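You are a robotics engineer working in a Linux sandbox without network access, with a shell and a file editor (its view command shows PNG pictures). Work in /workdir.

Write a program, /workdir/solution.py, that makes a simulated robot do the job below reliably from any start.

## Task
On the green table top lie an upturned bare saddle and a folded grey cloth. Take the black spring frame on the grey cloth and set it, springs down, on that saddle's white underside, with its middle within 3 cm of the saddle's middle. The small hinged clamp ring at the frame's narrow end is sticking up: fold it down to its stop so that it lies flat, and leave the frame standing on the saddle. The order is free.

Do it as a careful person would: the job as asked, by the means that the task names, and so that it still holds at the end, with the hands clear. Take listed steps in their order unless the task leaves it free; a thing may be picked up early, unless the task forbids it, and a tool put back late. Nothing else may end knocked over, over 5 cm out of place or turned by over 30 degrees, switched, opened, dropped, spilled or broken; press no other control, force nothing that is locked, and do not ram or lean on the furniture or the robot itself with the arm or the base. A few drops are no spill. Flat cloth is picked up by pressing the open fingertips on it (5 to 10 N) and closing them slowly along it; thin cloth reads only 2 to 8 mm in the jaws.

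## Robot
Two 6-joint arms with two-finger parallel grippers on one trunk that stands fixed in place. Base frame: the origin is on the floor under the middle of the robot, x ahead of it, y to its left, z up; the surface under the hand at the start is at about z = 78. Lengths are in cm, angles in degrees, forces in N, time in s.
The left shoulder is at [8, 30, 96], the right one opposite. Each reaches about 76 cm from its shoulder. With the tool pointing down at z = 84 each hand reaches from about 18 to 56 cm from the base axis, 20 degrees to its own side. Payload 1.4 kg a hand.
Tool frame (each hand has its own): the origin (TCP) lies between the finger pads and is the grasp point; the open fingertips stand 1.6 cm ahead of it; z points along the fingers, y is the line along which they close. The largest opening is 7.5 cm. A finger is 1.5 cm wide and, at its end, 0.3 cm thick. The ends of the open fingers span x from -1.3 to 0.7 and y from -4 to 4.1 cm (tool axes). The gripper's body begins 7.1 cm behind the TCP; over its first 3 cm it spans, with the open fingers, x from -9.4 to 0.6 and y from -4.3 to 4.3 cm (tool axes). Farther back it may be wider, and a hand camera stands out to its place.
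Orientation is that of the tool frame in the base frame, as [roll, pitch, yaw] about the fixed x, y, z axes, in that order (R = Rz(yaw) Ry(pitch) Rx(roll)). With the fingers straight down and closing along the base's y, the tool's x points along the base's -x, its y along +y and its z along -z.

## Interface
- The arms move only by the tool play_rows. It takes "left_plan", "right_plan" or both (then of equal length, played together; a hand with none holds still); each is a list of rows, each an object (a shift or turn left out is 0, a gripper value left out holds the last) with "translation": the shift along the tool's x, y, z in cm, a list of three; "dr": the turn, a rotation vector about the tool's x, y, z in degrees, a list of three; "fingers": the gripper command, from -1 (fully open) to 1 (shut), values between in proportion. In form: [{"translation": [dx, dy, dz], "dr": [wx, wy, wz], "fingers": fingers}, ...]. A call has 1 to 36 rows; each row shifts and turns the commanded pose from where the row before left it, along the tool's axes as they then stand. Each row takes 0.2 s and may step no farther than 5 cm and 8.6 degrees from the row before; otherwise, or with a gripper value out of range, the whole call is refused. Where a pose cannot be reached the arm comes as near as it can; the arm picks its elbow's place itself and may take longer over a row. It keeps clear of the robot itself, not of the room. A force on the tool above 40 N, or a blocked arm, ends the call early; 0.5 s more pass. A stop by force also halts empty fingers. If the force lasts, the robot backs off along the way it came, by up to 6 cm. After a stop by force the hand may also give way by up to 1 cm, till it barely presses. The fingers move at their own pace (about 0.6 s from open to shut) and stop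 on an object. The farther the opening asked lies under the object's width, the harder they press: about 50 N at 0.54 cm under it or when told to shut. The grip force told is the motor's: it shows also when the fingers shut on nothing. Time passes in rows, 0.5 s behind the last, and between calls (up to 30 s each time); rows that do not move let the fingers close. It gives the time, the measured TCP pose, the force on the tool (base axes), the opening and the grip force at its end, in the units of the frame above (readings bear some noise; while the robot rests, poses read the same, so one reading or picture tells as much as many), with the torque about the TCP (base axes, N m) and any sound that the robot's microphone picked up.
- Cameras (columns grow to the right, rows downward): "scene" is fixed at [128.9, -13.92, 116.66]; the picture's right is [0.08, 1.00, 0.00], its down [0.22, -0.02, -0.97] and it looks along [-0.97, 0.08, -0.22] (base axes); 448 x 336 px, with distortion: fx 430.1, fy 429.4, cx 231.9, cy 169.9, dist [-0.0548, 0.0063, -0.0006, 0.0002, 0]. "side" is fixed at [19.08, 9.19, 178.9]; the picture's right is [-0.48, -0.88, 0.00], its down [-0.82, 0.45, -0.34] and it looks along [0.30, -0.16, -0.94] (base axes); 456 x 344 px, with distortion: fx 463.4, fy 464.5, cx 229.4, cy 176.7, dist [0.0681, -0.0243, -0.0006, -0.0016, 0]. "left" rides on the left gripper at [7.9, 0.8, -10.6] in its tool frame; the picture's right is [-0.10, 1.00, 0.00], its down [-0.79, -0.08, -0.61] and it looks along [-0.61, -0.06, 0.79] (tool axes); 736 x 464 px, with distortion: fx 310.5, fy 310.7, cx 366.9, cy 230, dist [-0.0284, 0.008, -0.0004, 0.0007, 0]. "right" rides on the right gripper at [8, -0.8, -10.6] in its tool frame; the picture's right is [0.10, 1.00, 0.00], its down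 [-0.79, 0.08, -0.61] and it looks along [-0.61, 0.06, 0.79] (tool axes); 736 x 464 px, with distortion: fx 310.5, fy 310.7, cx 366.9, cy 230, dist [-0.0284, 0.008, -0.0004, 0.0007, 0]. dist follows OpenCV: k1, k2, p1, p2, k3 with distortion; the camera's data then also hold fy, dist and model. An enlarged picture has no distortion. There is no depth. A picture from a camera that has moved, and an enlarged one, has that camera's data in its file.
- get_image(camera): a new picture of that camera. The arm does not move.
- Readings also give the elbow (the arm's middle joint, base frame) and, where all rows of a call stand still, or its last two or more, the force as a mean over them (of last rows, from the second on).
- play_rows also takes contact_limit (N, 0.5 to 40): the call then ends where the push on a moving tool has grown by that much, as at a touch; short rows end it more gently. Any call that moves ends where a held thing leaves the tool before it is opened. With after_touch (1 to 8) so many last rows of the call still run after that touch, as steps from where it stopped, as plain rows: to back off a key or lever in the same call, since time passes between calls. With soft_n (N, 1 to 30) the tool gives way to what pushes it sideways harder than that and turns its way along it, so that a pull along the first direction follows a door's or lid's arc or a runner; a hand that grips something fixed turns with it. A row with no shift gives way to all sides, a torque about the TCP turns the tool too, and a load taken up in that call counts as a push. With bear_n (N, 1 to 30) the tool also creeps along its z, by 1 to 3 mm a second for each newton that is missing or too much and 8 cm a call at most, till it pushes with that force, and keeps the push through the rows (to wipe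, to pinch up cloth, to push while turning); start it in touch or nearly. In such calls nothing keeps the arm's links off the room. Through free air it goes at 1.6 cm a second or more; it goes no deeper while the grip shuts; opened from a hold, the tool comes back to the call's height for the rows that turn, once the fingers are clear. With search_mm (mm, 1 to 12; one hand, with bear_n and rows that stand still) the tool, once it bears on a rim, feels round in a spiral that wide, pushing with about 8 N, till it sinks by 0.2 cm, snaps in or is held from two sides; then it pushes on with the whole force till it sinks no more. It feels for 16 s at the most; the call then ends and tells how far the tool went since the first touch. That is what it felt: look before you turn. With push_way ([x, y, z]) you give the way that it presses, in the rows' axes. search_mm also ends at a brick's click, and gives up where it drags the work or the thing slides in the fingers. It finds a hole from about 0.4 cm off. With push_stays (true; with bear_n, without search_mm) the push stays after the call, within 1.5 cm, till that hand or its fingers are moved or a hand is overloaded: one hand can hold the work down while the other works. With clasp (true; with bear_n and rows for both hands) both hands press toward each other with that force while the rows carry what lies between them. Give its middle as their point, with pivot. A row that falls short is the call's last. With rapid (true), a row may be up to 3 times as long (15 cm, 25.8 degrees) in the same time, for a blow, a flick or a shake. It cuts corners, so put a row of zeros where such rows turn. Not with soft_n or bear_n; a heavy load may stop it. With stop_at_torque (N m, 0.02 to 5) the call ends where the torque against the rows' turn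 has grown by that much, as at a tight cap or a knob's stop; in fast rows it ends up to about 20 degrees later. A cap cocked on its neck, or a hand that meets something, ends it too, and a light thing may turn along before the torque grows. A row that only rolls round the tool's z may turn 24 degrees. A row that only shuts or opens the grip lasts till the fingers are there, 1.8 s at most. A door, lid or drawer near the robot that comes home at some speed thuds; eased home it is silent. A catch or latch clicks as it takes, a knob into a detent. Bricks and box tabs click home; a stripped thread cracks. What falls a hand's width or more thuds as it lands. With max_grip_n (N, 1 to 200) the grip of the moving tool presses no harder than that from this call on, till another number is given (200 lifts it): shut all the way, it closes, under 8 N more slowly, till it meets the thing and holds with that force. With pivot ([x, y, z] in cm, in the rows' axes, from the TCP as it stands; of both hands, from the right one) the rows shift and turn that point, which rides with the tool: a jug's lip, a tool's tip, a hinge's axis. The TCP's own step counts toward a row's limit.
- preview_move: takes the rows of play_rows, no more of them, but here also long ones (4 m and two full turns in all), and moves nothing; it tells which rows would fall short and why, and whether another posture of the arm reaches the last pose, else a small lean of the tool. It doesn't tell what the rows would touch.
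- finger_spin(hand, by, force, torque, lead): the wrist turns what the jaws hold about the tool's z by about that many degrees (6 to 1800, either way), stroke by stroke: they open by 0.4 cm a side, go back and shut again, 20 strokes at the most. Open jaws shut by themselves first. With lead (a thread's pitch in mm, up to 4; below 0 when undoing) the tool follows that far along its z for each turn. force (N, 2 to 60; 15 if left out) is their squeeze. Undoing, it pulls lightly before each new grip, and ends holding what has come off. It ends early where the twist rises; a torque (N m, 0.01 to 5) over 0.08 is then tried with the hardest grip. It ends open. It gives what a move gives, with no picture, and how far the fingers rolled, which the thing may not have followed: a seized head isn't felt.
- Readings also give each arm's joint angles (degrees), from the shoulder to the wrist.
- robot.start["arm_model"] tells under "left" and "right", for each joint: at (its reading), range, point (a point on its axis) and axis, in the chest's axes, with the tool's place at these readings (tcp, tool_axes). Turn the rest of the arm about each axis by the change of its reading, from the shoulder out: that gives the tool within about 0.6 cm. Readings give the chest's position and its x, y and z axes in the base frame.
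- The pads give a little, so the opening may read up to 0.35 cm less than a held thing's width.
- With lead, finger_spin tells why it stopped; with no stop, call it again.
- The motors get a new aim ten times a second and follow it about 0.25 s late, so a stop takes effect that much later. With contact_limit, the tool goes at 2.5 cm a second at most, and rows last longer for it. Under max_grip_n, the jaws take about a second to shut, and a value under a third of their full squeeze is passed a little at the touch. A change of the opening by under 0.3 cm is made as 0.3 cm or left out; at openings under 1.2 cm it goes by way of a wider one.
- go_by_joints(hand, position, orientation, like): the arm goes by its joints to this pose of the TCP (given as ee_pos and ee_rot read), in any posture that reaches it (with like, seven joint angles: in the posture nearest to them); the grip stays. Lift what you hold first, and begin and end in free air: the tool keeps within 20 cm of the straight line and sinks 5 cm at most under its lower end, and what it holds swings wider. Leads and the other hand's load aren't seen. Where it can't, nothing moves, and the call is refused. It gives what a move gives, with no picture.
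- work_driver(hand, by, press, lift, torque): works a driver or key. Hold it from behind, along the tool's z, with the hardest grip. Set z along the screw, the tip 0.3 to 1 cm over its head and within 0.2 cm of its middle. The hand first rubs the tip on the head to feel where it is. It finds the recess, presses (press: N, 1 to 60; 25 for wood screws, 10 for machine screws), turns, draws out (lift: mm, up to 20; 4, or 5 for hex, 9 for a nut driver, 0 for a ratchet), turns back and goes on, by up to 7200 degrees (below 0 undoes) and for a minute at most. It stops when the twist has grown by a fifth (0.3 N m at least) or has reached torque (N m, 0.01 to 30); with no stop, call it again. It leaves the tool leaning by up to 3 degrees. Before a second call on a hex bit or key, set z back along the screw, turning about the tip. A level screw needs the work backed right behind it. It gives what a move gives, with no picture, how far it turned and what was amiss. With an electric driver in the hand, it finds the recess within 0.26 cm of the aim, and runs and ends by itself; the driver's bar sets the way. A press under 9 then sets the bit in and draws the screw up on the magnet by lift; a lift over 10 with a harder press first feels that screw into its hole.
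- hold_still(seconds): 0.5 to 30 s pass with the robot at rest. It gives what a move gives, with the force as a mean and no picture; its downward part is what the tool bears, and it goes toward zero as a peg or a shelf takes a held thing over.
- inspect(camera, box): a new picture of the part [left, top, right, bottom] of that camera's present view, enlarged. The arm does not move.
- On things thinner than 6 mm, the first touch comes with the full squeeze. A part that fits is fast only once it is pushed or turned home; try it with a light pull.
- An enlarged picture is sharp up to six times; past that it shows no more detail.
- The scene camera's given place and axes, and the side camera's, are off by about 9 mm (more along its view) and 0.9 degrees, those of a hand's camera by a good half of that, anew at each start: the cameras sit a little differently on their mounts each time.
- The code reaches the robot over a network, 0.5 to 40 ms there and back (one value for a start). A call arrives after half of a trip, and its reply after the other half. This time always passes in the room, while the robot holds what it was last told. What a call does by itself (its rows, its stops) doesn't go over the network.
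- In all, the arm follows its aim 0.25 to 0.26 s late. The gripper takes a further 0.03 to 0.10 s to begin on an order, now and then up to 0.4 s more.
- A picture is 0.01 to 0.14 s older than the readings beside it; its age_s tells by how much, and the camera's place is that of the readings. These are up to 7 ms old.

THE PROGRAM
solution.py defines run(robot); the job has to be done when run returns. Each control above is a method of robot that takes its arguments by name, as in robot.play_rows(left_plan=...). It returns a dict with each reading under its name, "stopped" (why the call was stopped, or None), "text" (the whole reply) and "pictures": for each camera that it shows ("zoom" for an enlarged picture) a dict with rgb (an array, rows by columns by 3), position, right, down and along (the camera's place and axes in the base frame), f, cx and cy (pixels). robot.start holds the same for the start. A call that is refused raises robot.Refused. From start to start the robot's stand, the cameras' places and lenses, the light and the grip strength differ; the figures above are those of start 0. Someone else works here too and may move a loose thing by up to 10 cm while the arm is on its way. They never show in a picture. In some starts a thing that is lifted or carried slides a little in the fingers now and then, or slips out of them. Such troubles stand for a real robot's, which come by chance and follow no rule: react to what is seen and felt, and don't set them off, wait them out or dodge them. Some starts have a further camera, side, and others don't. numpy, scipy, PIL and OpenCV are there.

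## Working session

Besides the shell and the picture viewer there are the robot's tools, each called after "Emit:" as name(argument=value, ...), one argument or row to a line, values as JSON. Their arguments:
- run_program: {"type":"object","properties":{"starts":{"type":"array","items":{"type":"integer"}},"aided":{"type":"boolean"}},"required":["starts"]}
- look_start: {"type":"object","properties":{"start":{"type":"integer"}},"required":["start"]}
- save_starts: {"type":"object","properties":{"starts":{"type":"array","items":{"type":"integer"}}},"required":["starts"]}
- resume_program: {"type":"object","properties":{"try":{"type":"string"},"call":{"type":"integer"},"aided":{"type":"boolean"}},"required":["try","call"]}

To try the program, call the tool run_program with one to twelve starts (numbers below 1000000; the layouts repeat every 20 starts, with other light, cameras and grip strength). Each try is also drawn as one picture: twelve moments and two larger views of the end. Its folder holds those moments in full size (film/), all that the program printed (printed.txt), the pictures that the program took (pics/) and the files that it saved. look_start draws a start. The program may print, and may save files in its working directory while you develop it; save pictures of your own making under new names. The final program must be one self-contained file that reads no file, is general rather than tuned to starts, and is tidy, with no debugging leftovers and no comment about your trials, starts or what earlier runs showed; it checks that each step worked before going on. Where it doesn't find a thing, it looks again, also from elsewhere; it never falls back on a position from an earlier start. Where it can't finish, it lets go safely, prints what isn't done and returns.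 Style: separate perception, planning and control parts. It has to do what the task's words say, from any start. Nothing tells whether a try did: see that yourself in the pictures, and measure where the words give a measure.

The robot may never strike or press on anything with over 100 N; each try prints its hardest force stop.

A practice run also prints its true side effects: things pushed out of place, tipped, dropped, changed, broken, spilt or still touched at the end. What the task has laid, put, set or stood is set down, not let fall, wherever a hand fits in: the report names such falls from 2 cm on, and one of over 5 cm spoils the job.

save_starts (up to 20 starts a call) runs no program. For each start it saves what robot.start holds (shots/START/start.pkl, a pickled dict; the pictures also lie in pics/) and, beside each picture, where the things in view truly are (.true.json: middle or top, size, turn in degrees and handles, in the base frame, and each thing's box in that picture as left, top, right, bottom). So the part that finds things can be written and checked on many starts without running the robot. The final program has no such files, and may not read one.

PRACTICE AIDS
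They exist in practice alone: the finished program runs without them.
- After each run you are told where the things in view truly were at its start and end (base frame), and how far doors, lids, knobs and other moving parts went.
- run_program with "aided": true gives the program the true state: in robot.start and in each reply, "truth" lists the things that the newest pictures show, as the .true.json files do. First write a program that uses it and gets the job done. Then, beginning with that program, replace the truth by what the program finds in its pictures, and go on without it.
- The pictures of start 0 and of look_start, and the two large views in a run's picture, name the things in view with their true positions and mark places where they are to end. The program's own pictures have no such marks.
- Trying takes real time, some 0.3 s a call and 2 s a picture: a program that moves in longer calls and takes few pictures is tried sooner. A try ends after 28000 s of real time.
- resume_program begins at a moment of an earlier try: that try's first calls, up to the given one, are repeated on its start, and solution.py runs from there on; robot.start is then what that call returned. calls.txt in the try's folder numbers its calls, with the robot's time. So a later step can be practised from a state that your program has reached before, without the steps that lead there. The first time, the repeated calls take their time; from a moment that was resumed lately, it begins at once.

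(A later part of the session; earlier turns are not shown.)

```bash
cd /workdir && ls runs | tail -14; cut -c1-170 runs/011_start14/log.txt | grep -v "trail" | sed -n 1,230p
```

```text
010_start2
010_start8
011_start10
011_start14
011_start15
011_start16
011_start18
011_start19
011_start2
011_start21
011_start22
011_start23
011_start24
011_start25
  camera_mount: Fit(0.89 seen 0.24 [  8.74   0.71 -11.22] hd 95.6 lean 37.8) [0.5s]
  camera_mount: Fit(0.54 seen 0.28 [  7.67  -0.31 -10.71] hd 84.4 lean 37.8) [0.5s]
ADVANCE
SURVEY
LOCATE
   #1 get_image scene TRUE spring ([56.9, 13.0, 84.3], -90.0, 0) TRUE bicycl ([55.9, -17.6, 82.4], -111.0, 0) TRUE seat p 80.0 TRUE folded ([57.0, 13.0, 79.0], -90.0, 0)
   #2 get_image side
  saddle_anywhere: Fit(0.94 seen 1.00 [ 57.86 -19.56  85.77] hd -17.7 lean 0.5) [1.0s]
  saddle_anywhere: Fit(0.86 seen 1.00 [ 55.91 -18.03  85.91] hd -19.3 lean 0.3) [1.0s]
LOCATE
   #3 get_image scene
   #4 get_image side
  frame_anywhere: Fit(0.88 seen 1.00 [57.09 11.51 79.35] hd 1.1 lean 0.7) [2.1s]
  frame_anywhere: Fit(0.89 seen 1.00 [57.14 12.54 78.94] hd -0.1 lean 1.4) [2.3s]
  plan_fold: (left, ) [0.1s]
EXAMINE
PARK
   #5 t=8.8 r 3 rows -> [39.5, -29.96, 95.42] w=7.5   
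   #6 t=9.9 r 3 rows -> [34.9, -37.87, 97.88] w=7.5   
   #7 t=10.8 l 2 rows -> [39.25, 29.97, 95.33] w=7.5   
   #8 t=12.7 l 6 rows -> [48.43, 12.53, 96.45] w=7.5   
   #9 get_image left
  frame_around: Fit(0.74 seen 0.90 [56.22 13.82 78.64] hd 0.2 lean 3.8) [0.8s]
  ring_angle_in: Ring(81.0 1.2) [0.4s]
FOLD_RING
   #10 t=15.2 l 1 rows -> [48.43, 12.62, 96.36] w=0.0   
APPROACH
   #11 t=16.5 l 4 rows -> [54.54, 13.14, 91.26] w=0.0   
   #12 t=17.3 l 1 rows -> [54.42, 13.56, 90.35] w=0.0   
   #13 get_image left
  refind_frame: Fit(0.66 seen 0.98 [56.72 13.77 78.68] hd -0.1 lean 3.7) [0.6s]
  ring_angle_in: Ring(81.0 1.0) [0.4s]
   #14 t=19.1 l 1 rows -> [54.73, 13.43, 90.68] w=0.0   
   #15 t=19.9 l 1 rows -> [54.81, 13.67, 90.49] w=0.0   
   #16 t=23.6 l 16 rows -> [60.05, 13.56, 88.3] w=0.0   
   #17 t=25.3 l 6 rows -> [57.95, 13.48, 91.93] w=0.0   
APPROACH
   #18 t=26.3 l 2 rows -> [61.29, 13.36, 92.58] w=0.0   
   #19 t=27.0 l 1 rows -> [61.48, 13.46, 92.09] w=0.0   
   #20 get_image left TRUE seat p 25.3
  refind_frame: Fit(0.62 seen 0.96 [56.7  13.73 79.24] hd 0.1 lean 4.3) [0.8s]
  ring_angle_in: Ring(27.0 2.0) [0.4s]
   #21 t=29.0 l 1 rows -> [61.79, 13.68, 92.37] w=0.0   
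   #22 t=31.7 l 11 rows -> [62.94, 13.38, 88.43] w=0.0   
   #23 t=33.4 l 6 rows -> [63.19, 13.38, 87.65] w=0.0   
   #24 t=35.6 l 8 rows -> [63.0, 13.36, 90.04] w=0.0   
APPROACH
   #25 t=36.3 l 1 rows -> [62.51, 13.54, 90.2] w=0.0   
   #26 get_image left TRUE spring ([56.7, 13.0, 84.3], -90.0, 0) TRUE seat p -0.0
  refind_frame: Fit(0.62 seen 0.99 [56.52 13.61 79.45] hd 0.2 lean 4.1) [0.7s]
  ring_angle_in: Ring(0.0 2.6) [0.4s]
LEAVE_FRAME
   #27 t=39.2 l 6 rows -> [57.86, 13.4, 96.91] w=0.0   
   #28 t=40.3 l 1 rows -> [57.67, 13.46, 96.78] w=7.49   
  plan_carry: left tilt 63 seat -27 [0.2s]
EXAMINE
PARK
   #29 t=41.7 l 3 rows -> [48.45, 13.84, 96.12] w=7.49   
   #30 get_image left
  frame_around: Fit(0.71 seen 0.90 [55.91 13.7  78.67] hd 0.2 lean 3.8) [0.8s]
  ring_angle_in: Ring(0.0 3.0) [0.3s]
CARRY
GRASP_FRAME
APPROACH
   #31 t=44.1 l 4 rows -> [48.61, 13.38, 92.05] w=7.49   
   #32 get_image left
  refind_frame: Fit(0.61 seen 0.99 [56.78 13.62 78.25] hd 0.0 lean 3.3) [0.6s]
   #33 t=45.9 l 3 rows -> [51.66, 13.58, 87.97] w=7.49   
   #34 t=47.4 l 5 rows -> [54.89, 13.38, 85.42] w=7.49   
   #35 t=48.9 l 1 rows -> [55.27, 13.36, 85.76] w=5.11   
   #36 t=51.4 l 9 rows -> [56.52, 12.74, 96.51] w=0.0 stopped in row 8 (left hand): the held thing left the tool; the commanded pose is now the measured one  
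SETBACK carry stopped in row 8 (left hand): the held thing left the tool; the commanded pose is now the measured one
SETBACK advance stopped in row 8 (left hand): the held thing left the tool; the commanded pose is now the measured one
WITHDRAW
LEAVE_FRAME
   #37 t=53.4 l 7 rows -> [52.0, 12.8, 103.37] w=0.0   
   #38 t=54.5 l 1 rows -> [51.96, 12.88, 103.31] w=7.5   
PARK
   #39 go_by_joints  TRUE spring ([54.8, 13.4, 84.3], -85.0, 1)
   #40 t=57.6 l 9 rows -> [34.82, 37.65, 97.94] w=7.5   
PARK
ADVANCE
SURVEY
LOCATE
   #41 get_image scene
   #42 get_image side
  saddle_anywhere: Fit(0.93 seen 1.00 [ 57.87 -19.6   85.77] hd -17.2 lean 0.7) [0.9s]
  saddle_anywhere: Fit(0.88 seen 1.00 [ 55.91 -18.03  85.88] hd -19.3 lean 0.3) [0.9s]
LOCATE
   #43 get_image scene
   #44 get_image side
  frame_anywhere: Fit(0.82 seen 1.00 [54.77 11.95 79.11] hd 6.1 lean 3.0) [4.3s]
  frame_anywhere: Fit(0.89 seen 1.00 [55.18 12.88 78.62] hd 4.6 lean 1.6) [4.3s]
  plan_fold: (left, ) [0.0s]
EXAMINE
PARK
   #45 t=70.4 l 9 rows -> [45.99, 12.55, 95.19] w=7.5   
   #46 get_image left
  frame_around: Fit(0.71 seen 0.99 [54.41 14.1  78.7 ] hd 4.8 lean 2.5) [0.7s]
  ring_angle_in: Ring(0.0 2.8) [0.4s]
  plan_carry: right tilt 58 seat -27 [0.1s]
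EXAMINE
PARK
   #47 t=73.9 l 9 rows -> [35.04, 38.09, 97.92] w=7.5   
   #48 t=77.4 r 15 rows -> [43.38, 12.72, 94.27] w=7.5   
   #49 get_image right
  camera_mount: Fit(0.72 seen 0.28 [  7.7   -0.31 -10.68] hd 84.4 lean 37.8) [0.4s]
  frame_around: Fit(0.63 seen 1.00 [54.53 13.93 80.72] hd 3.3 lean 1.7) [0.6s]
  ring_angle_in: Ring(-1.5 1.2) [0.3s]
CARRY
GRASP_FRAME
APPROACH
   #50 t=80.0 r 3 rows -> [46.2, 13.21, 92.6] w=7.5   
   #51 t=80.7 r 1 rows -> [46.21, 13.15, 93.06] w=7.5   
   #52 get_image right
  refind_frame: Fit(0.60 seen 0.99 [54.68 14.22 80.8 ] hd 3.1 lean 2.4) [0.5s]
   #53 t=82.4 r 3 rows -> [48.92, 13.55, 91.29] w=7.5   
   #54 t=83.9 r 5 rows -> [52.39, 14.02, 87.76] w=7.5   
   #55 t=85.4 r 1 rows -> [52.38, 13.9, 87.74] w=5.11   
   #56 t=87.8 r 9 rows -> [52.8, 14.35, 97.3] w=5.11   
LINE_UP
FIND_HOLD
COMPARE
   #57 inspect scene TRUE spring ([55.1, 14.2, 94.0], -86.0, 1) TRUE folded ([57.1, 13.1, 79.0], -90.0, 0)
   #58 inspect side
  saddle_around: Fit(0.93 seen 1.00 [ 57.88 -19.58  85.81] hd -16.0 lean 1.1) [0.3s]
  frame_around: Fit(0.57 seen 1.00 [54.98 12.75 88.86] hd 5.8 lean 2.3) [0.4s]
  saddle_around: Fit(0.85 seen 1.00 [ 55.93 -18.07  85.56] hd -20.0 lean 0.8) [0.3s]
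  frame_around: Fit(0.62 seen 1.00 [55.35 13.68 88.15] hd 3.6 lean 0.6) [0.4s]
  frame_and_saddle: ([ 57.88 -19.58  85.8 ] hd -16.0 lean 0.0, [-11.45  29.99   2.81] hd 22.7 lean 1.5) [1.5s]
BRING_OVER
   #59 t=90.0 r 1 rows -> [52.83, 14.45, 97.75] w=5.11  SHORT 
BRING_OVER
   #60 t=93.2 r 13 rows -> [57.13, -15.95, 99.71] w=5.09   
   #61 t=94.1 r 2 rows -> [57.47, -16.57, 98.87] w=5.09   
FIND_HOLD
COMPARE
   #62 inspect scene TRUE spring ([58.7, -18.0, 95.4], -135.0, 4)
   #63 inspect side
   #64 t=97.1 l 13 rows -> [42.36, -0.08, 108.78] w=7.5  SHORT 
SETBACK compare the left hand fell short of a pose
SETBACK find_hold the left hand fell short of a pose
SETBACK line_up the left hand fell short of a pose
BRING_OVER
   #65 t=97.8 r 13 rows -> [57.45, -16.64, 98.81] w=5.09  SHORT 
   #66 t=98.5 r 33 rows -> [57.45, -16.64, 98.81] w=5.09  SHORT 
SETBACK carry the right hand fell short of a pose
SETBACK advance the right hand fell short of a pose
WITHDRAW
LEAVE_FRAME
   #67 t=99.6 r 1 rows -> [58.01, -17.02, 100.2] w=7.5   
   #68 t=100.3 r 6 rows -> [57.93, -17.11, 100.68] w=7.5  SHORT 
SETBACK leave_frame the right hand fell short of a pose
PARK
   #69 go_by_joints  TRUE spring ([59.6, -16.0, 90.1], -117.0, 0) TRUE bicycl ([56.2, -17.7, 82.4], -109.0, 0)
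   #70 t=104.1 l 12 rows -> [35.04, 37.86, 98.27] w=7.5   
PARK
   #71 go_by_joints 
   #72 t=107.3 r 10 rows -> [35.18, -37.89, 97.99] w=7.5   
ADVANCE
SURVEY
LOCATE
   #73 get_image scene
   #74 get_image side
  saddle_anywhere: Fit(0.78 seen 1.00 [ 57.88 -19.6   85.67] hd -14.2 lean 0.6) [0.8s]
  saddle_anywhere: Fit(0.86 seen 1.00 [ 56.22 -18.1   85.74] hd -17.2 lean 0.3) [0.8s]
LOCATE
   #75 get_image scene
   #76 get_image side
  frame_anywhere: Fit(0.67 seen 1.00 [ 60.02 -17.66  85.26] hd -26.6 lean 0.8) [3.2s]
  frame_anywhere: Fit(0.84 seen 1.00 [ 59.77 -16.71  85.05] hd -27.4 lean 0.8) [3.9s]
  plan_fold: (right, ) [0.1s]
EXAMINE
PARK
   #77 t=118.5 r 9 rows -> [50.46, -12.7, 101.92] w=7.5   
   #78 get_image right
  frame_around: Fit(0.61 seen 0.98 [ 59.7  -15.72  86.1 ] hd -29.1 lean 1.8) [0.8s]
  ring_angle_in: Ring(0.0 2.6) [0.4s]
  plan_carry: right tilt 58 seat 27 [0.1s]
EXAMINE
PARK
   #79 t=120.6 r 1 rows -> [50.62, -11.66, 102.91] w=7.5   
   #80 get_image right
  frame_around: Fit(0.64 seen 0.97 [ 59.77 -15.59  86.11] hd -29.0 lean 1.9) [0.9s]
  ring_angle_in: Ring(-1.5 2.6) [0.4s]
CARRY
GRASP_FRAME
APPROACH
   #81 t=123.3 r 4 rows -> [52.44, -11.9, 98.4] w=7.5   
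   #82 t=124.0 r 1 rows -> [52.33, -12.02, 99.04] w=7.5   
   #83 get_image right
  refind_frame: Fit(0.51 seen 0.99 [ 59.83 -15.44  86.3 ] hd -28.6 lean 3.0) [0.6s]
   #84 t=125.8 r 3 rows -> [54.84, -13.14, 96.57] w=7.5   
   #85 t=127.4 r 5 rows -> [57.23, -14.85, 92.71] w=7.5   
   #86 t=128.1 r 1 rows -> [57.82, -14.61, 93.42] w=7.5   
   #87 t=129.5 r 1 rows -> [57.82, -14.87, 93.45] w=5.11   
   #88 t=131.3 r 6 rows -> [59.14, -14.34, 99.23] w=5.22   
LINE_UP
FIND_HOLD
COMPARE
   #89 inspect scene TRUE spring ([59.3, -16.0, 90.1], -119.0, 0) TRUE bicycl ([56.2, -17.6, 82.4], -110.0, 0)
   #90 inspect side
  saddle_around: Fit(0.75 seen 1.00 [ 57.75 -19.54  85.57] hd -13.9 lean 1.0) [0.3s]
  frame_around: Fit(0.27 seen 1.00 [ 67.78 -19.97  88.63] hd -25.5 lean 3.7) [0.4s]
  saddle_around: Fit(0.51 seen 1.00 [ 56.37 -18.2   85.23] hd -17.1 lean 0.2) [0.3s]
  frame_around: Fit(0.38 seen 1.00 [ 59.66 -16.74  84.71] hd -28.0 lean 5.1) [0.4s]
  frame_and_saddle: ([ 57.75 -19.54  85.8 ] hd -13.9 lean 0.0, None) [1.5s]
BRING_OVER
   #91 t=133.6 r 9 rows -> [59.24, -14.45, 100.7] w=0.0 stopped in row 1 (right hand): the held thing left the tool; the commanded pose is now the measured one  
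SETBACK bring_over stopped in row 1 (right hand): the held thing left the tool; the commanded pose is now the measured one
SETBACK line_up stopped in row 1 (right hand): the held thing left the tool; the commanded pose is now the measured one
SETBACK carry stopped in row 1 (right hand): the held thing left the tool; the commanded pose is now the measured one
SETBACK advance stopped in row 1 (right hand): the held thing left the tool; the commanded pose is now the measured one
WITHDRAW
LEAVE_FRAME
   #92 t=135.5 r 7 rows -> [55.12, -12.39, 106.59] w=0.0   
   #93 t=136.7 r 1 rows -> [55.07, -12.39, 106.79] w=7.45   
PARK
PARK
   #94 go_by_joints 
   #95 t=139.9 r 10 rows -> [35.02, -38.15, 98.35] w=7.45   
ADVANCE
SURVEY
LOCATE
   #96 get_image scene
   #97 get_image side
  saddle_anywhere: Fit(0.78 seen 1.00 [ 58.25 -19.59  85.81] hd -14.7 lean 0.6) [0.9s]
  saddle_anywhere: Fit(0.84 seen 1.00 [ 56.28 -18.06  85.78] hd -18.0 lean 0.4) [0.9s]
LOCATE
   #98 get_image scene
```

```bash
cd /workdir && python3 - <<'E'
import pickle
L=pickle.load(open('runs/011_start14/log.pkl','rb'))
for i in (56,59,60,61,64,65,66,67,68,69,88,91):
    n,kw,r=L[i]
    print(i,n); print(r['text'][:900]); print()
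E
cut -c1-170 runs/011_start14/log.txt | sed -n '/#55 /,/#69 /p'; cat runs/011_start14/calls.txt | sed -n 55,70p | cut -c1-200
```

```text
56 play_rows
t: 87.8
left_ee_pos: [35.05, 38.12, 97.95]
left_ee_rot: [179.6, 10.4, -179.8]
left_wrist_force: [-1.8, -0.2, -1.5]
left_torque: [0.03, -0.08, 0.04]
left_width: 7.5
left_gripper_force: 0.0
left_joint angles: [-14.8, 6.3, 0.0, 97.1, 66.5, 87.8, -14.3]
left_elbow: [10.79, 31.3, 122.2]
right_ee_pos: [52.8, 14.35, 97.3]
right_ee_rot: [177.3, 58.6, -178.9]
right_wrist_force: [-1.8, -3.6, -3.3]
right_torque: [0.08, -0.01, -0.08]
right_width: 5.11
right_gripper_force: 52.6
right_joint angles: [51.1, 67.5, 0.0, 16.5, 47.7, 128.6, 30.7]
right_elbow: [22.63, -9.5, 106.1]
right joints allow a turn about the tool's z of: [80.0, 0.0]
chest position: [0.01, 0.0, 96.0]
chest axes: [[1.0, 0.0, -0.0001], [0.0, 1.0, 0.0], [0.0001, 0.0, 1.0]]

59 play_rows
t: 90.0
left_ee_pos: [35.05, 38.12, 97.95]
left_ee_rot: [179.6, 10.4, -179.8]
left_wrist_force: [-0.8, -1.0, -1.2]
left_torque: [0.06, -0.04, 0.07]
left_width: 7.5
left_gripper_force: 0.1
left_joint angles: [-14.8, 6.3, 0.0, 97.1, 66.5, 87.8, -14.4]
left_elbow: [10.79, 31.3, 122.2]
right_ee_pos: [52.83, 14.45, 97.75]
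right_ee_rot: [176.3, 59.1, -179.7]
right_wrist_force: [0.4, 0.4, -3.8]
right_torque: [0.0, 0.09, -0.07]
right_width: 5.11
right_gripper_force: 52.9
right_joint angles: [51.2, 67.4, 0.0, 15.9, 47.7, 128.6, 30.7]
right_elbow: [22.5, -9.41, 106.09]
right hand out of reach, approached as far as the arm can: row 1 (row 1: the arm is stretched; short by 1.8 cm and 2.0 degrees)
right joints allow a turn about the tool's z of: [80.0, 0.0]
chest position: [0.01, 0.0, 96.0]
chest axes: [[1.0, 0.0, -0.0001], [0.0, 1.0, 0.0], [0.0001, 0.0, 1.0]]

60 play_rows
t: 93.2
left_ee_pos: [35.06, 38.12, 97.96]
left_ee_rot: [179.6, 10.4, -179.8]
left_wrist_force: [-3.1, -0.4, -1.5]
left_torque: [0.06, -0.02, 0.02]
left_width: 7.5
left_gripper_force: 0.0
left_joint angles: [-14.8, 6.3, 0.0, 97.0, 66.5, 87.8, -14.4]
left_elbow: [10.79, 31.3, 122.2]
right_ee_pos: [57.13, -15.95, 99.71]
right_ee_rot: [172.3, 53.4, 127.9]
right_wrist_force: [7.9, 6.2, -1.7]
right_torque: [0.07, 0.12, 0.01]
right_width: 5.09
right_gripper_force: 52.1
right_joint angles: [26.2, 41.6, 0.0, 53.1, 58.9, 138.7, 62.2]
right_elbow: [23.51, -21.42, 115.69]
right joints allow a turn about the tool's z of: [50.0, -180.0]
chest position: [-0.0, 0.0, 96.0]
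chest axes: [[1.0, 0.0, -0.0001], [0.0, 1.0, 0.0], [0.0001, 0.0, 1.0]]

61 play_rows
t: 94.1
left_ee_pos: [35.06, 38.12, 97.96]
left_ee_rot: [179.6, 10.4, -179.8]
left_wrist_force: [-1.9, -1.8, -1.2]
left_torque: [0.05, -0.06, 0.04]
left_width: 7.5
left_gripper_force: 0.2
left_joint angles: [-14.8, 6.4, 0.0, 97.0, 66.5, 87.8, -14.4]
left_elbow: [10.79, 31.3, 122.2]
right_ee_pos: [57.47, -16.57, 98.87]
right_ee_rot: [174.6, 56.3, 129.6]
right_wrist_force: [10.6, 6.2, -0.6]
right_torque: [0.15, 0.22, 0.04]
right_width: 5.09
right_gripper_force: 52.2
right_joint angles: [26.2, 41.5, 0.0, 56.6, 54.8, 141.6, 60.4]
right_elbow: [23.48, -21.41, 115.81]
right joints allow a turn about the tool's z of: [50.0, -180.0]
chest position: [0.01, 0.0, 96.0]
chest axes: [[1.0, 0.0, -0.0001], [0.0, 1.0, 0.0], [0.0001, 0.0, 1.0]]

64 play_rows
t: 97.1
left_ee_pos: [42.36, -0.08, 108.78]
left_ee_rot: [-178.4, 37.1, 140.2]
left_wrist_force: [-7.5, 6.5, -7.3]
left_torque: [-0.07, 0.01, -0.03]
left_width: 7.5
left_gripper_force: 0.0
left_joint angles: [38.9, 25.7, 0.0, 52.8, 64.5, 87.8, -0.7]
left_elbow: [16.48, 21.61, 119.79]
left hand out of reach, approached as far as the arm can: row 12 (row 12: the arm would meet the other arm; short by 0.6 cm and 1.0 degrees)
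right_ee_pos: [57.46, -16.64, 98.81]
right_ee_rot: [174.7, 56.3, 129.6]
right_wrist_force: [6.3, 6.5, -1.5]
right_torque: [0.14, 0.13, 0.0]
right_width: 5.09
right_gripper_force: 51.7
right_joint angles: [26.1, 41.5, 0.0, 56.6, 54.8, 141.6, 60.4]
right_elbow: [23.48, -21.41, 115.81]
left joints allow a turn about the tool's z of: [40.0, 0.0]
chest position: [0.01, -0.01, 96.0]
chest axes: [[1.0, 0.0, -0.0001], [0.0, 1.0, 0.0001], [0.0001, -0.0001, 1.0]]

65 play_rows
t: 97.8
left_ee_pos: [42.37, -0.09, 108.79]
left_ee_rot: [-178.4, 37.1, 140.2]
left_wrist_force: [-4.4, 3.0, -3.6]
left_torque: [-0.07, 0.03, 0.02]
left_width: 7.5
left_gripper_force: 0.0
left_joint angles: [38.9, 25.7, 0.0, 52.8, 64.5, 87.8, -0.8]
left_elbow: [16.4, 21.61, 119.78]
right_ee_pos: [57.45, -16.64, 98.81]
right_ee_rot: [174.7, 56.3, 129.6]
right_wrist_force: [6.3, 4.6, -1.7]
right_torque: [0.11, 0.14, -0.01]
right_width: 5.09
right_gripper_force: 52.0
right_joint angles: [26.1, 41.5, 0.0, 56.6, 54.8, 141.6, 60.4]
right_elbow: [23.48, -21.41, 115.81]
right hand out of reach, approached as far as the arm can: row 1 (row 1: the arm would meet the other arm; short by 2.4 cm and 4.0 degrees)
right joints allow a turn about the tool's z of: [0.0, -10.0]
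chest position: [0.01, 0.0, 96.0]
chest axes: [[1.0, 0.0, -0.0001], [0.0, 1.0, 0.0], [0.0001, 0.0, 1.0]]

66 play_rows
t: 98.5
left_ee_pos: [42.37, -0.09, 108.79]
left_ee_rot: [-178.4, 37.1, 140.2]
left_wrist_force: [-3.6, 3.4, -3.4]
left_torque: [-0.04, 0.0, -0.01]
left_width: 7.5
left_gripper_force: 0.0
left_joint angles: [38.9, 25.7, 0.0, 52.8, 64.5, 87.8, -0.8]
left_elbow: [16.51, 21.6, 119.8]
right_ee_pos: [57.45, -16.64, 98.81]
right_ee_rot: [174.7, 56.3, 129.6]
right_wrist_force: [5.8, 3.9, -2.2]
right_torque: [0.12, 0.1, 0.04]
right_width: 5.09
right_gripper_force: 52.1
right_joint angles: [26.1, 41.5, 0.0, 56.6, 54.8, 141.6, 60.4]
right_elbow: [23.48, -21.41, 115.81]
right hand out of reach, approached as far as the arm can: row 1 (row 1: the arm would meet the other arm; short by 1.0 cm and 1.0 degrees)
right joints allow a turn about the tool's z of: [0.0, -10.0]
chest position: [0.01, 0.0, 96.0]
chest axes: [[1.0, 0.0, -0.0001], [0.0, 1.0, 0.0], [0.0001, 0.0, 1.0]]

67 play_rows
t: 99.6
left_ee_pos: [42.37, -0.09, 108.8]
left_ee_rot: [-178.4, 37.1, 140.2]
left_wrist_force: [-3.1, 4.0, -3.0]
left_mean force: [-3.67, 3.27, -3.49]
left_torque: [-0.06, 0.01, 0.0]
left_width: 7.5
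left_gripper_force: 0.1
left_joint angles: [38.9, 25.7, 0.0, 52.7, 64.5, 87.8, -0.8]
left_elbow: [16.51, 21.6, 119.8]
right_ee_pos: [58.01, -17.02, 100.2]
right_ee_rot: [171.3, 58.9, 125.6]
right_wrist_force: [-2.1, -2.5, -3.4]
right_mean force: [2.55, 1.85, -2.19]
right_torque: [0.01, 0.02, 0.01]
right_width: 7.5
right_gripper_force: 0.0
right_joint angles: [26.1, 40.9, 0.0, 56.1, 53.5, 144.0, 60.3]
right_elbow: [23.32, -21.5, 116.0]
right joints allow a turn about the tool's z of: [0.0, -10.0]
chest position: [-0.0, 0.0, 96.0]
chest axes: [[1.0, 0.0, 0.0], [0.0, 1.0, 0.0], [0.0, 0.0, 1.0]]

68 play_rows
t: 100.3
left_ee_pos: [42.37, -0.09, 108.8]
left_ee_rot: [-178.4, 37.1, 140.2]
left_wrist_force: [-3.6, 3.6, -3.7]
left_torque: [-0.05, 0.01, 0.0]
left_width: 7.5
left_gripper_force: 0.0
left_joint angles: [38.9, 25.7, 0.0, 52.7, 64.5, 87.8, -0.8]
left_elbow: [16.51, 21.6, 119.8]
right_ee_pos: [57.93, -17.11, 100.68]
right_ee_rot: [171.1, 59.5, 125.2]
right_wrist_force: [1.7, 0.7, -2.1]
right_torque: [0.09, 0.01, 0.02]
right_width: 7.5
right_gripper_force: 0.1
right_joint angles: [26.2, 40.6, 0.0, 55.9, 53.8, 144.7, 60.2]
right_elbow: [23.19, -21.49, 115.99]
right hand out of reach, approached as far as the arm can: row 1 (row 1: the arm would meet the other arm; short by 0.5 cm and 1.0 degrees)
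right joints allow a turn about the tool's z of: [0.0, -20.0]
chest position: [-0.0, 0.0, 96.0]
chest axes: [[1.0, 0.0, 0.0], [0.0, 1.0, 0.0], [0.0, 0.0, 1.0]]

69 go_by_joints
t: 101.0
left_ee_pos: [42.39, -0.07, 108.8]
left_ee_rot: [-178.3, 37.2, 140.3]
left_wrist_force: [-1.6, 1.1, -0.9]
left_torque: [-0.04, 0.02, 0.01]
left_width: 7.5
left_gripper_force: 0.0
left_joint angles: [38.8, 25.6, 0.0, 52.8, 64.4, 87.7, -0.7]
left_elbow: [16.39, 21.6, 119.8]
right_ee_pos: [57.93, -17.11, 100.69]
right_ee_rot: [171.1, 59.5, 125.2]
right_wrist_force: [1.2, 1.1, -3.3]
right_torque: [0.07, 0.0, 0.04]
right_width: 7.5
right_gripper_force: 0.0
right_joint angles: [26.2, 40.6, 0.0, 55.9, 53.8, 144.7, 60.2]
right_elbow: [23.19, -21.49, 115.99]
chest position: [-0.0, 0.0, 96.0]
chest axes: [[1.0, 0.0, 0.0], [0.0, 1.0, 0.0], [0.0, 0.0, 1.0]]

88 play_rows
t: 131.3
left_ee_pos: [34.94, 37.89, 98.17]
left_ee_rot: [-179.7, 10.5, -179.7]
left_wrist_force: [-1.8, -0.6, 0.8]
left_torque: [0.0, -0.02, 0.04]
left_width: 7.5
left_gripper_force: 0.1
left_joint angles: [-14.8, 6.0, 0.0, 97.0, 66.9, 87.1, -14.2]
left_elbow: [10.6, 31.21, 122.3]
right_ee_pos: [59.14, -14.34, 99.23]
right_ee_rot: [169.2, 60.7, 142.6]
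right_wrist_force: [-0.6, -0.5, -2.2]
right_torque: [0.04, 0.1, 0.02]
right_width: 5.22
right_gripper_force: 0.0
right_joint angles: [26.2, 31.5, 0.0, 78.1, 21.6, 133.2, 37.0]
right_elbow: [20.2, -22.99, 118.49]
right joints allow a turn about the tool's z of: [80.0, -160.0]
chest position: [-0.01, 0.0, 96.0]
chest axes: [[1.0, 0.0, 0.0001], [0.0, 1.0, 0.0], [-0.0001, 0.0, 1.0]]

91 play_rows
t: 133.6
left_ee_pos: [34.95, 37.85, 98.18]
left_ee_rot: [-179.6, 10.5, -179.7]
left_wrist_force: [0.3, -0.6, -0.5]
left_torque: [-0.01, -0.02, 0.01]
left_width: 7.5
left_gripper_force: 0.1
left_joint angles: [-14.7, 6.0, 0.0, 97.0, 66.9, 87.0, -14.2]
left_elbow: [10.6, 31.21, 122.3]
right_ee_pos: [59.24, -14.45, 100.7]
right_ee_rot: [165.7, 62.3, 139.7]
right_wrist_force: [-6.3, -3.2, -1.7]
right_torque: [0.01, 0.05, 0.05]
right_width: 0.0
right_gripper_force: 29.0
right_joint angles: [26.2, 29.7, 0.0, 79.2, 19.5, 133.5, 36.0]
right_elbow: [19.47, -23.3, 118.9]
right joints allow a turn about the tool's z of: [80.0, -160.0]
chest position: [-0.0, 0.0, 96.0]
chest axes: [[1.0, 0.0, 0.0], [0.0, 1.0, 0.0], [0.0, 0.0, 1.0]]
stopped in row 1 (right hand): the held thing left the tool; the commanded pose is now the measured one

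   #55 t=85.4 r 1 rows -> [52.38, 13.9, 87.74] w=5.11   
   #56 t=87.8 r 9 rows -> [52.8, 14.35, 97.3] w=5.11   
        trail [ 0.74  0.65  4.24  4.75 -5.3  -0.38]
LINE_UP
FIND_HOLD
COMPARE
   #57 inspect scene TRUE spring ([55.1, 14.2, 94.0], -86.0, 1) TRUE folded ([57.1, 13.1, 79.0], -90.0, 0)
   #58 inspect side
  saddle_around: Fit(0.93 seen 1.00 [ 57.88 -19.58  85.81] hd -16.0 lean 1.1) [0.3s]
  frame_around: Fit(0.57 seen 1.00 [54.98 12.75 88.86] hd 5.8 lean 2.3) [0.4s]
  saddle_around: Fit(0.85 seen 1.00 [ 55.93 -18.07  85.56] hd -20.0 lean 0.8) [0.3s]
  frame_around: Fit(0.62 seen 1.00 [55.35 13.68 88.15] hd 3.6 lean 0.6) [0.4s]
  frame_and_saddle: ([ 57.88 -19.58  85.8 ] hd -16.0 lean 0.0, [-11.45  29.99   2.81] hd 22.7 lean 1.5) [1.5s]
BRING_OVER
   #59 t=90.0 r 1 rows -> [52.83, 14.45, 97.75] w=5.11  SHORT 
BRING_OVER
   #60 t=93.2 r 13 rows -> [57.13, -15.95, 99.71] w=5.09   
        trail [ 1.56  0.17  2.86  0.2  -5.73 -0.85]
   #61 t=94.1 r 2 rows -> [57.47, -16.57, 98.87] w=5.09   
        trail [ 1.55  0.04  3.19 -0.18 -5.83 -0.84]
FIND_HOLD
COMPARE
   #62 inspect scene TRUE spring ([58.7, -18.0, 95.4], -135.0, 4)
   #63 inspect side
   #64 t=97.1 l 13 rows -> [42.36, -0.08, 108.78] w=7.5  SHORT 
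SETBACK compare the left hand fell short of a pose
SETBACK find_hold the left hand fell short of a pose
SETBACK line_up the left hand fell short of a pose
BRING_OVER
   #65 t=97.8 r 13 rows -> [57.45, -16.64, 98.81] w=5.09  SHORT 
   #66 t=98.5 r 33 rows -> [57.45, -16.64, 98.81] w=5.09  SHORT 
SETBACK carry the right hand fell short of a pose
SETBACK advance the right hand fell short of a pose
WITHDRAW
LEAVE_FRAME
   #67 t=99.6 r 1 rows -> [58.01, -17.02, 100.2] w=7.5   
   #68 t=100.3 r 6 rows -> [57.93, -17.11, 100.68] w=7.5  SHORT 
SETBACK leave_frame the right hand fell short of a pose
PARK
   #69 go_by_joints  TRUE spring ([59.6, -16.0, 90.1], -117.0, 0) TRUE bicycl ([56.2, -17.7, 82.4], -109.0, 0)
55 85.4 s play_rows
56 87.8 s play_rows
57 87.8 s inspect
58 87.8 s inspect
59 90.0 s play_rows
60 93.2 s play_rows
61 94.1 s play_rows
62 94.1 s inspect
63 94.2 s inspect
64 97.1 s play_rows
65 97.8 s play_rows
66 98.5 s play_rows
67 99.6 s play_rows
68 100.3 s play_rows
69 101.0 s go_by_joints
70 104.1 s play_rows
```

```bash
cd /workdir && grep -c SHORT runs/0*/log.txt | grep -v ":0"; cut -c1-170 runs/011_start18/log.txt | grep -v "trail" | grep -n -B12 -A3 "plan_carry: None" | head -80
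```

```text
runs/011_start14/log.txt:5
runs/011_start16/log.txt:1
runs/011_start25/log.txt:1
112-  ring_angle_in: Ring(-3.0 0.7) [0.4s]
113-FOLD_RING
114-   #56 t=82.2 l 1 rows -> [40.49, 13.84, 95.95] w=0.0   
115-APPROACH
116-   #57 t=83.5 l 4 rows -> [48.27, 14.07, 90.91] w=0.0   
117-   #58 t=84.3 l 1 rows -> [48.14, 14.25, 90.27] w=0.0   
118-   #59 get_image left
119-  refind_frame: Fit(0.56 seen 0.96 [52.41 14.87 78.92] hd 3.7 lean 10.9) [0.6s]
120-  ring_angle_in: Ring(-1.5 1.3) [0.4s]
121-LEAVE_FRAME
122-   #60 t=87.2 l 7 rows -> [43.44, 13.6, 97.21] w=0.0   
123-   #61 t=88.5 l 1 rows -> [43.27, 13.74, 96.95] w=7.48   
124:  plan_carry: None [0.1s]
125-SETBACK advance no hand reaches both the spring frame and the saddle
126-WITHDRAW
127-LEAVE_FRAME
--
149-  ring_angle_in: Ring(-4.5 0.7) [0.4s]
150-FOLD_RING
151-   #69 t=105.0 l 1 rows -> [40.31, 13.64, 95.65] w=0.0   
152-APPROACH
153-   #70 t=106.3 l 4 rows -> [48.24, 13.75, 90.78] w=0.0   
154-   #71 t=107.0 l 1 rows -> [48.1, 14.15, 90.34] w=0.0   
155-   #72 get_image left
156-  refind_frame: Fit(0.55 seen 0.97 [52.45 14.92 78.94] hd 3.9 lean 11.0) [0.3s]
157-  ring_angle_in: Ring(-1.5 1.4) [0.2s]
158-LEAVE_FRAME
159-   #73 t=109.5 l 7 rows -> [43.35, 13.52, 97.14] w=0.0   
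160-   #74 t=110.6 l 1 rows -> [43.16, 13.71, 97.05] w=7.5   
161:  plan_carry: None [0.1s]
162-SETBACK advance no hand reaches both the spring frame and the saddle
163-WITHDRAW
164-LEAVE_FRAME
```

```bash
cd /workdir && cut -c1-170 runs/011_start18/log.txt | grep -v "trail" | sed -n '55,260p'; cat runs/011_start18/printed.txt; ls runs/011_start18
```

```text
   #30 t=41.9 l 12 rows -> [61.83, 12.93, 89.03] w=0.0   
   #31 t=43.6 l 6 rows -> [62.17, 12.8, 88.44] w=0.0   
   #32 t=45.9 l 8 rows -> [62.09, 12.81, 90.74] w=0.0   
APPROACH
   #33 t=46.8 l 1 rows -> [61.57, 12.86, 91.2] w=0.0   
   #34 t=47.5 l 1 rows -> [61.46, 12.89, 91.73] w=0.0   
   #35 get_image left TRUE spring ([56.0, 13.2, 84.3], -89.0, 0) TRUE seat p -0.0
  refind_frame: Fit(0.50 seen 0.97 [55.81 13.51 80.09] hd 0.5 lean 2.7) [0.6s]
  ring_angle_in: Ring(0.0 2.6) [0.4s]
LEAVE_FRAME
   #36 t=50.2 l 6 rows -> [56.82, 12.54, 98.46] w=0.0   
   #37 t=51.3 l 1 rows -> [56.74, 12.58, 98.33] w=7.5   
  plan_carry: left tilt 58 seat -27 [0.1s]
EXAMINE
PARK
   #38 t=52.8 l 4 rows -> [45.88, 13.41, 97.43] w=7.5   
   #39 get_image left
  frame_around: Fit(0.72 seen 0.94 [56.02 13.87 79.95] hd 0.5 lean 3.1) [0.9s]
  ring_angle_in: Ring(0.0 2.9) [0.4s]
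CARRY
GRASP_FRAME
APPROACH
   #40 t=55.4 l 4 rows -> [47.99, 13.04, 93.17] w=7.5   
   #41 get_image left
  refind_frame: Fit(0.64 seen 0.98 [56.2  13.76 79.88] hd 1.4 lean 3.1) [0.5s]
   #42 t=57.1 l 3 rows -> [50.51, 13.47, 88.86] w=7.5   
   #43 t=58.4 l 4 rows -> [53.85, 13.1, 86.82] w=7.5   
   #44 t=59.8 l 1 rows -> [53.95, 13.03, 86.91] w=5.12   
   #45 t=62.5 l 9 rows -> [55.43, 12.42, 98.77] w=0.0 stopped in row 9 (left hand): the held thing left the tool; the commanded pose is now the measured one  
SETBACK carry stopped in row 9 (left hand): the held thing left the tool; the commanded pose is now the measured one
SETBACK advance stopped in row 9 (left hand): the held thing left the tool; the commanded pose is now the measured one
WITHDRAW
LEAVE_FRAME
   #46 t=64.4 l 7 rows -> [50.74, 12.32, 105.59] w=0.0   
   #47 t=65.5 l 1 rows -> [50.7, 12.35, 105.57] w=7.46   
PARK
   #48 go_by_joints  TRUE spring ([51.6, 14.2, 83.4], -86.0, 10) TRUE folded ([57.2, 13.0, 79.0], -90.0, 0)
   #49 t=68.6 l 9 rows -> [34.85, 37.83, 97.82] w=7.46   
PARK
ADVANCE
SURVEY
LOCATE
   #50 get_image scene
   #51 get_image side
  saddle_anywhere: Fit(0.91 seen 1.00 [ 55.25 -16.34  86.81] hd -18.9 lean 0.7) [0.9s]
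  saddle_anywhere: Fit(0.87 seen 1.00 [ 54.89 -17.64  86.97] hd -19.2 lean 0.6) [0.9s]
LOCATE
   #52 get_image scene
   #53 get_image side
  frame_anywhere: Fit(0.76 seen 1.00 [48.82 18.49 77.78] hd 5.7 lean 7.9) [3.3s]
  frame_anywhere: Fit(0.88 seen 1.00 [51.53 14.47 78.54] hd 4.2 lean 8.6) [3.8s]
  plan_fold: (left, ) [0.0s]
EXAMINE
PARK
   #54 t=79.8 l 8 rows -> [40.36, 13.85, 95.91] w=7.46   
   #55 get_image left
  frame_around: Fit(0.68 seen 1.00 [52.72 15.09 79.22] hd 2.4 lean 11.3) [0.7s]
  ring_angle_in: Ring(-3.0 0.7) [0.4s]
FOLD_RING
   #56 t=82.2 l 1 rows -> [40.49, 13.84, 95.95] w=0.0   
APPROACH
   #57 t=83.5 l 4 rows -> [48.27, 14.07, 90.91] w=0.0   
   #58 t=84.3 l 1 rows -> [48.14, 14.25, 90.27] w=0.0   
   #59 get_image left
  refind_frame: Fit(0.56 seen 0.96 [52.41 14.87 78.92] hd 3.7 lean 10.9) [0.6s]
  ring_angle_in: Ring(-1.5 1.3) [0.4s]
LEAVE_FRAME
   #60 t=87.2 l 7 rows -> [43.44, 13.6, 97.21] w=0.0   
   #61 t=88.5 l 1 rows -> [43.27, 13.74, 96.95] w=7.48   
  plan_carry: None [0.1s]
SETBACK advance no hand reaches both the spring frame and the saddle
WITHDRAW
LEAVE_FRAME
PARK
   #62 t=90.8 l 8 rows -> [34.9, 38.11, 97.87] w=7.48   
PARK
ADVANCE
SURVEY
LOCATE
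   #63 get_image scene
   #64 get_image side
  saddle_anywhere: Fit(0.90 seen 1.00 [ 55.16 -16.3   86.73] hd -18.7 lean 0.8) [1.0s]
  saddle_anywhere: Fit(0.87 seen 1.00 [ 54.89 -17.63  87.02] hd -19.3 lean 0.4) [0.8s]
LOCATE
   #65 get_image scene
   #66 get_image side
  frame_anywhere: Fit(0.84 seen 1.00 [50.47 16.88 79.02] hd 3.7 lean 9.1) [3.7s]
  frame_anywhere: Fit(0.88 seen 1.00 [51.52 14.46 78.58] hd 4.1 lean 8.6) [4.0s]
  plan_fold: (left, ) [0.0s]
EXAMINE
PARK
   #67 t=102.5 l 8 rows -> [40.12, 13.75, 95.52] w=7.48   
   #68 get_image left
  frame_around: Fit(0.69 seen 1.00 [52.73 14.95 79.33] hd 2.5 lean 11.1) [0.9s]
  ring_angle_in: Ring(-4.5 0.7) [0.4s]
FOLD_RING
   #69 t=105.0 l 1 rows -> [40.31, 13.64, 95.65] w=0.0   
APPROACH
   #70 t=106.3 l 4 rows -> [48.24, 13.75, 90.78] w=0.0   
   #71 t=107.0 l 1 rows -> [48.1, 14.15, 90.34] w=0.0   
   #72 get_image left
  refind_frame: Fit(0.55 seen 0.97 [52.45 14.92 78.94] hd 3.9 lean 11.0) [0.3s]
  ring_angle_in: Ring(-1.5 1.4) [0.2s]
LEAVE_FRAME
   #73 t=109.5 l 7 rows -> [43.35, 13.52, 97.14] w=0.0   
   #74 t=110.6 l 1 rows -> [43.16, 13.71, 97.05] w=7.5   
  plan_carry: None [0.1s]
SETBACK advance no hand reaches both the spring frame and the saddle
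WITHDRAW
LEAVE_FRAME
PARK
   #75 t=112.8 l 8 rows -> [34.96, 38.31, 97.89] w=7.5   
PARK
ADVANCE
SURVEY
LOCATE
   #76 get_image scene
   #77 get_image side
  saddle_anywhere: Fit(0.90 seen 1.00 [ 55.21 -16.33  86.77] hd -19.1 lean 0.8) [0.9s]
  saddle_anywhere: Fit(0.87 seen 1.00 [ 54.88 -17.62  87.  ] hd -19.5 lean 0.4) [0.9s]
LOCATE
   #78 get_image scene
   #79 get_image side
  frame_anywhere: Fit(0.85 seen 1.00 [51.23 16.09 79.62] hd 3.1 lean 9.4) [3.7s]
  frame_anywhere: Fit(0.89 seen 1.00 [51.52 14.47 78.53] hd 4.2 lean 8.5) [3.9s]
  plan_fold: (left, ) [0.0s]
EXAMINE
PARK
   #80 t=124.4 l 8 rows -> [40.14, 13.7, 95.51] w=7.5   
   #81 get_image left
  frame_around: Fit(0.69 seen 1.00 [52.66 14.99 79.27] hd 2.5 lean 11.2) [0.7s]
  ring_angle_in: Ring(-4.5 0.9) [0.4s]
  plan_carry: left tilt 58 seat -27 [0.1s]
EXAMINE
PARK
   #82 get_image left
  frame_around: Fit(0.69 seen 1.00 [52.67 14.97 79.23] hd 2.5 lean 11.2) [0.6s]
  ring_angle_in: Ring(-3.0 0.5) [0.3s]
CARRY
GRASP_FRAME
APPROACH
   #83 t=128.3 l 6 rows -> [42.43, 13.76, 90.8] w=7.5   
   #84 get_image left
  refind_frame: Fit(0.53 seen 0.98 [52.51 14.85 79.04] hd 3.6 lean 11.2) [0.6s]
   #85 t=130.1 l 3 rows -> [45.29, 14.31, 86.56] w=7.5   
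   #86 t=131.4 l 4 rows -> [48.97, 14.26, 85.63] w=7.5   
   #87 t=132.8 l 1 rows -> [49.11, 14.15, 85.75] w=5.12   
   #88 t=135.3 l 10 rows -> [50.37, 14.59, 96.84] w=5.12   
LINE_UP
FIND_HOLD
COMPARE
   #89 inspect scene TRUE spring ([52.2, 14.5, 93.8], -87.0, 2)
   #90 inspect side
  saddle_around: Fit(0.88 seen 1.00 [ 55.29 -16.38  86.84] hd -19.0 lean 0.6) [0.3s]
  frame_around: Fit(0.69 seen 1.00 [51.31 15.87 90.1 ] hd 2.4 lean 2.5) [0.4s]
  saddle_around: Fit(0.85 seen 1.00 [ 54.81 -17.62  87.29] hd -19.1 lean 0.8) [0.3s]
  frame_around: Fit(0.52 seen 1.00 [51.34 14.38 89.51] hd 2.9 lean 1.8) [0.3s]
  frame_and_saddle: ([ 55.29 -16.38  85.8 ] hd -19.0 lean 0.0, [-14.01  29.13   3.06] hd 21.6 lean 2.2) [1.3s]
BRING_OVER
   #91 t=139.8 l 13 rows -> [53.54, -15.78, 98.51] w=5.12   
   #92 t=140.5 l 1 rows -> [53.32, -16.06, 98.22] w=5.12   
   #93 t=141.2 l 1 rows -> [53.06, -16.34, 98.18] w=5.12   
FIND_HOLD
COMPARE
   #94 inspect scene TRUE spring ([54.4, -17.5, 94.8], -136.0, 1)
   #95 inspect side
   #96 t=143.4 r 8 rows -> [39.44, -32.76, 109.54] w=7.5   
   #97 get_image right
  camera_mount: Fit(0.69 seen 0.26 [  7.99  -0.71 -10.68] hd 84.5 lean 37.8) [0.4s]
  saddle_around: Fit(0.78 seen 1.00 [ 55.13 -16.22  86.68] hd -18.9 lean 0.5) [0.3s]
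  frame_around: Fit(0.63 seen 1.00 [ 53.03 -15.55  90.84] hd -45.8 lean 1.0) [0.5s]
  saddle_around: Fit(0.66 seen 1.00 [ 54.99 -17.8   86.49] hd -18.3 lean 0.5) [0.4s]
  frame_around: Fit(0.47 seen 1.00 [ 53.85 -17.76  90.53] hd -45.5 lean 1.0) [0.5s]
  saddle_around: Fit(0.83 seen 0.92 [ 55.54 -18.6   85.  ] hd -17.0 lean 2.1) [0.5s]
  frame_around: Fit(0.55 seen 1.00 [ 54.73 -17.83  89.23] hd -45.4 lean 2.7) [0.7s]
  frame_and_saddle: ([ 55.54 -18.6   85.8 ] hd -17.0 lean 0.0, [-1.33 -0.22  4.71] hd -27.5 lean 0.9) [2.9s]
BRING_OVER
   #98 t=147.5 l 1 rows -> [53.8, -16.74, 98.01] w=5.12   
FIND_HOLD
COMPARE
   #99 inspect scene TRUE spring ([54.9, -18.1, 94.7], -135.0, 0)
   #100 inspect side
   #101 t=148.3 r 1 rows -> [39.87, -34.97, 109.45] w=7.5   
   #102 get_image right
  camera_mount: Fit(0.59 seen 0.27 [  7.97  -0.7  -10.74] hd 84.5 lean 37.8) [0.4s]
  saddle_around: Fit(0.77 seen 1.00 [ 55.   -16.14  86.57] hd -18.3 lean 0.8) [0.3s]
  frame_around: Fit(0.64 seen 1.00 [ 54.22 -16.83  91.26] hd -45.3 lean 0.4) [0.5s]
  saddle_around: Fit(0.64 seen 1.00 [ 54.78 -17.6   87.54] hd -19.4 lean 1.7) [0.3s]
  frame_around: Fit(0.47 seen 1.00 [ 54.36 -18.43  90.04] hd -45.2 lean 0.8) [0.4s]
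  saddle_around: Fit(0.81 seen 1.00 [ 55.49 -18.56  84.75] hd -16.8 lean 2.1) [0.4s]
  frame_around: Fit(0.57 seen 1.00 [ 55.   -18.42  89.01] hd -44.3 lean 2.2) [0.7s]
  frame_and_saddle: ([ 55.49 -18.56  85.8 ] hd -16.8 lean 0.0, [-0.71 -0.78  4.61] hd -27.0 lean 0.7) [2.7s]
   #103 t=152.8 l 4 rows -> [54.4, -16.14, 95.21] w=5.12   
   #104 t=153.9 l 3 rows -> [54.5, -16.32, 93.64] w=5.12   
   #105 t=155.6 l 6 rows -> [54.65, -16.4, 93.29] w=5.12   
   #106 t=156.3 l 1 rows -> [54.8, -16.55, 93.28] w=5.12   
LEAVE_FRAME
   #107 t=158.0 l 1 rows -> [54.75, -16.6, 93.3] w=7.5   
   #108 t=160.0 l 7 rows -> [51.49, -13.24, 99.87] w=7.5   
ADVANCE
  plan_fold: (right, ) [0.1s]
EXAMINE
PARK
   #109 t=163.7 l 16 rows -> [34.95, 38.27, 98.15] w=7.5   
   #110 t=166.8 r 13 rows -> [46.37, -11.4, 101.32] w=7.5   
   #111 get_image right TRUE spring ([56.0, -17.9, 90.1], -136.0, 0)
Looking again: stopped in row 9 (left hand): the held thing left the tool; the commanded pose is now the measured one
Looking again: no hand reaches both the spring frame and the saddle
Looking again: no hand reaches both the spring frame and the saddle
calls.txt
film
film.png
log.pkl
log.txt
pics
printed.txt
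solution.py
```

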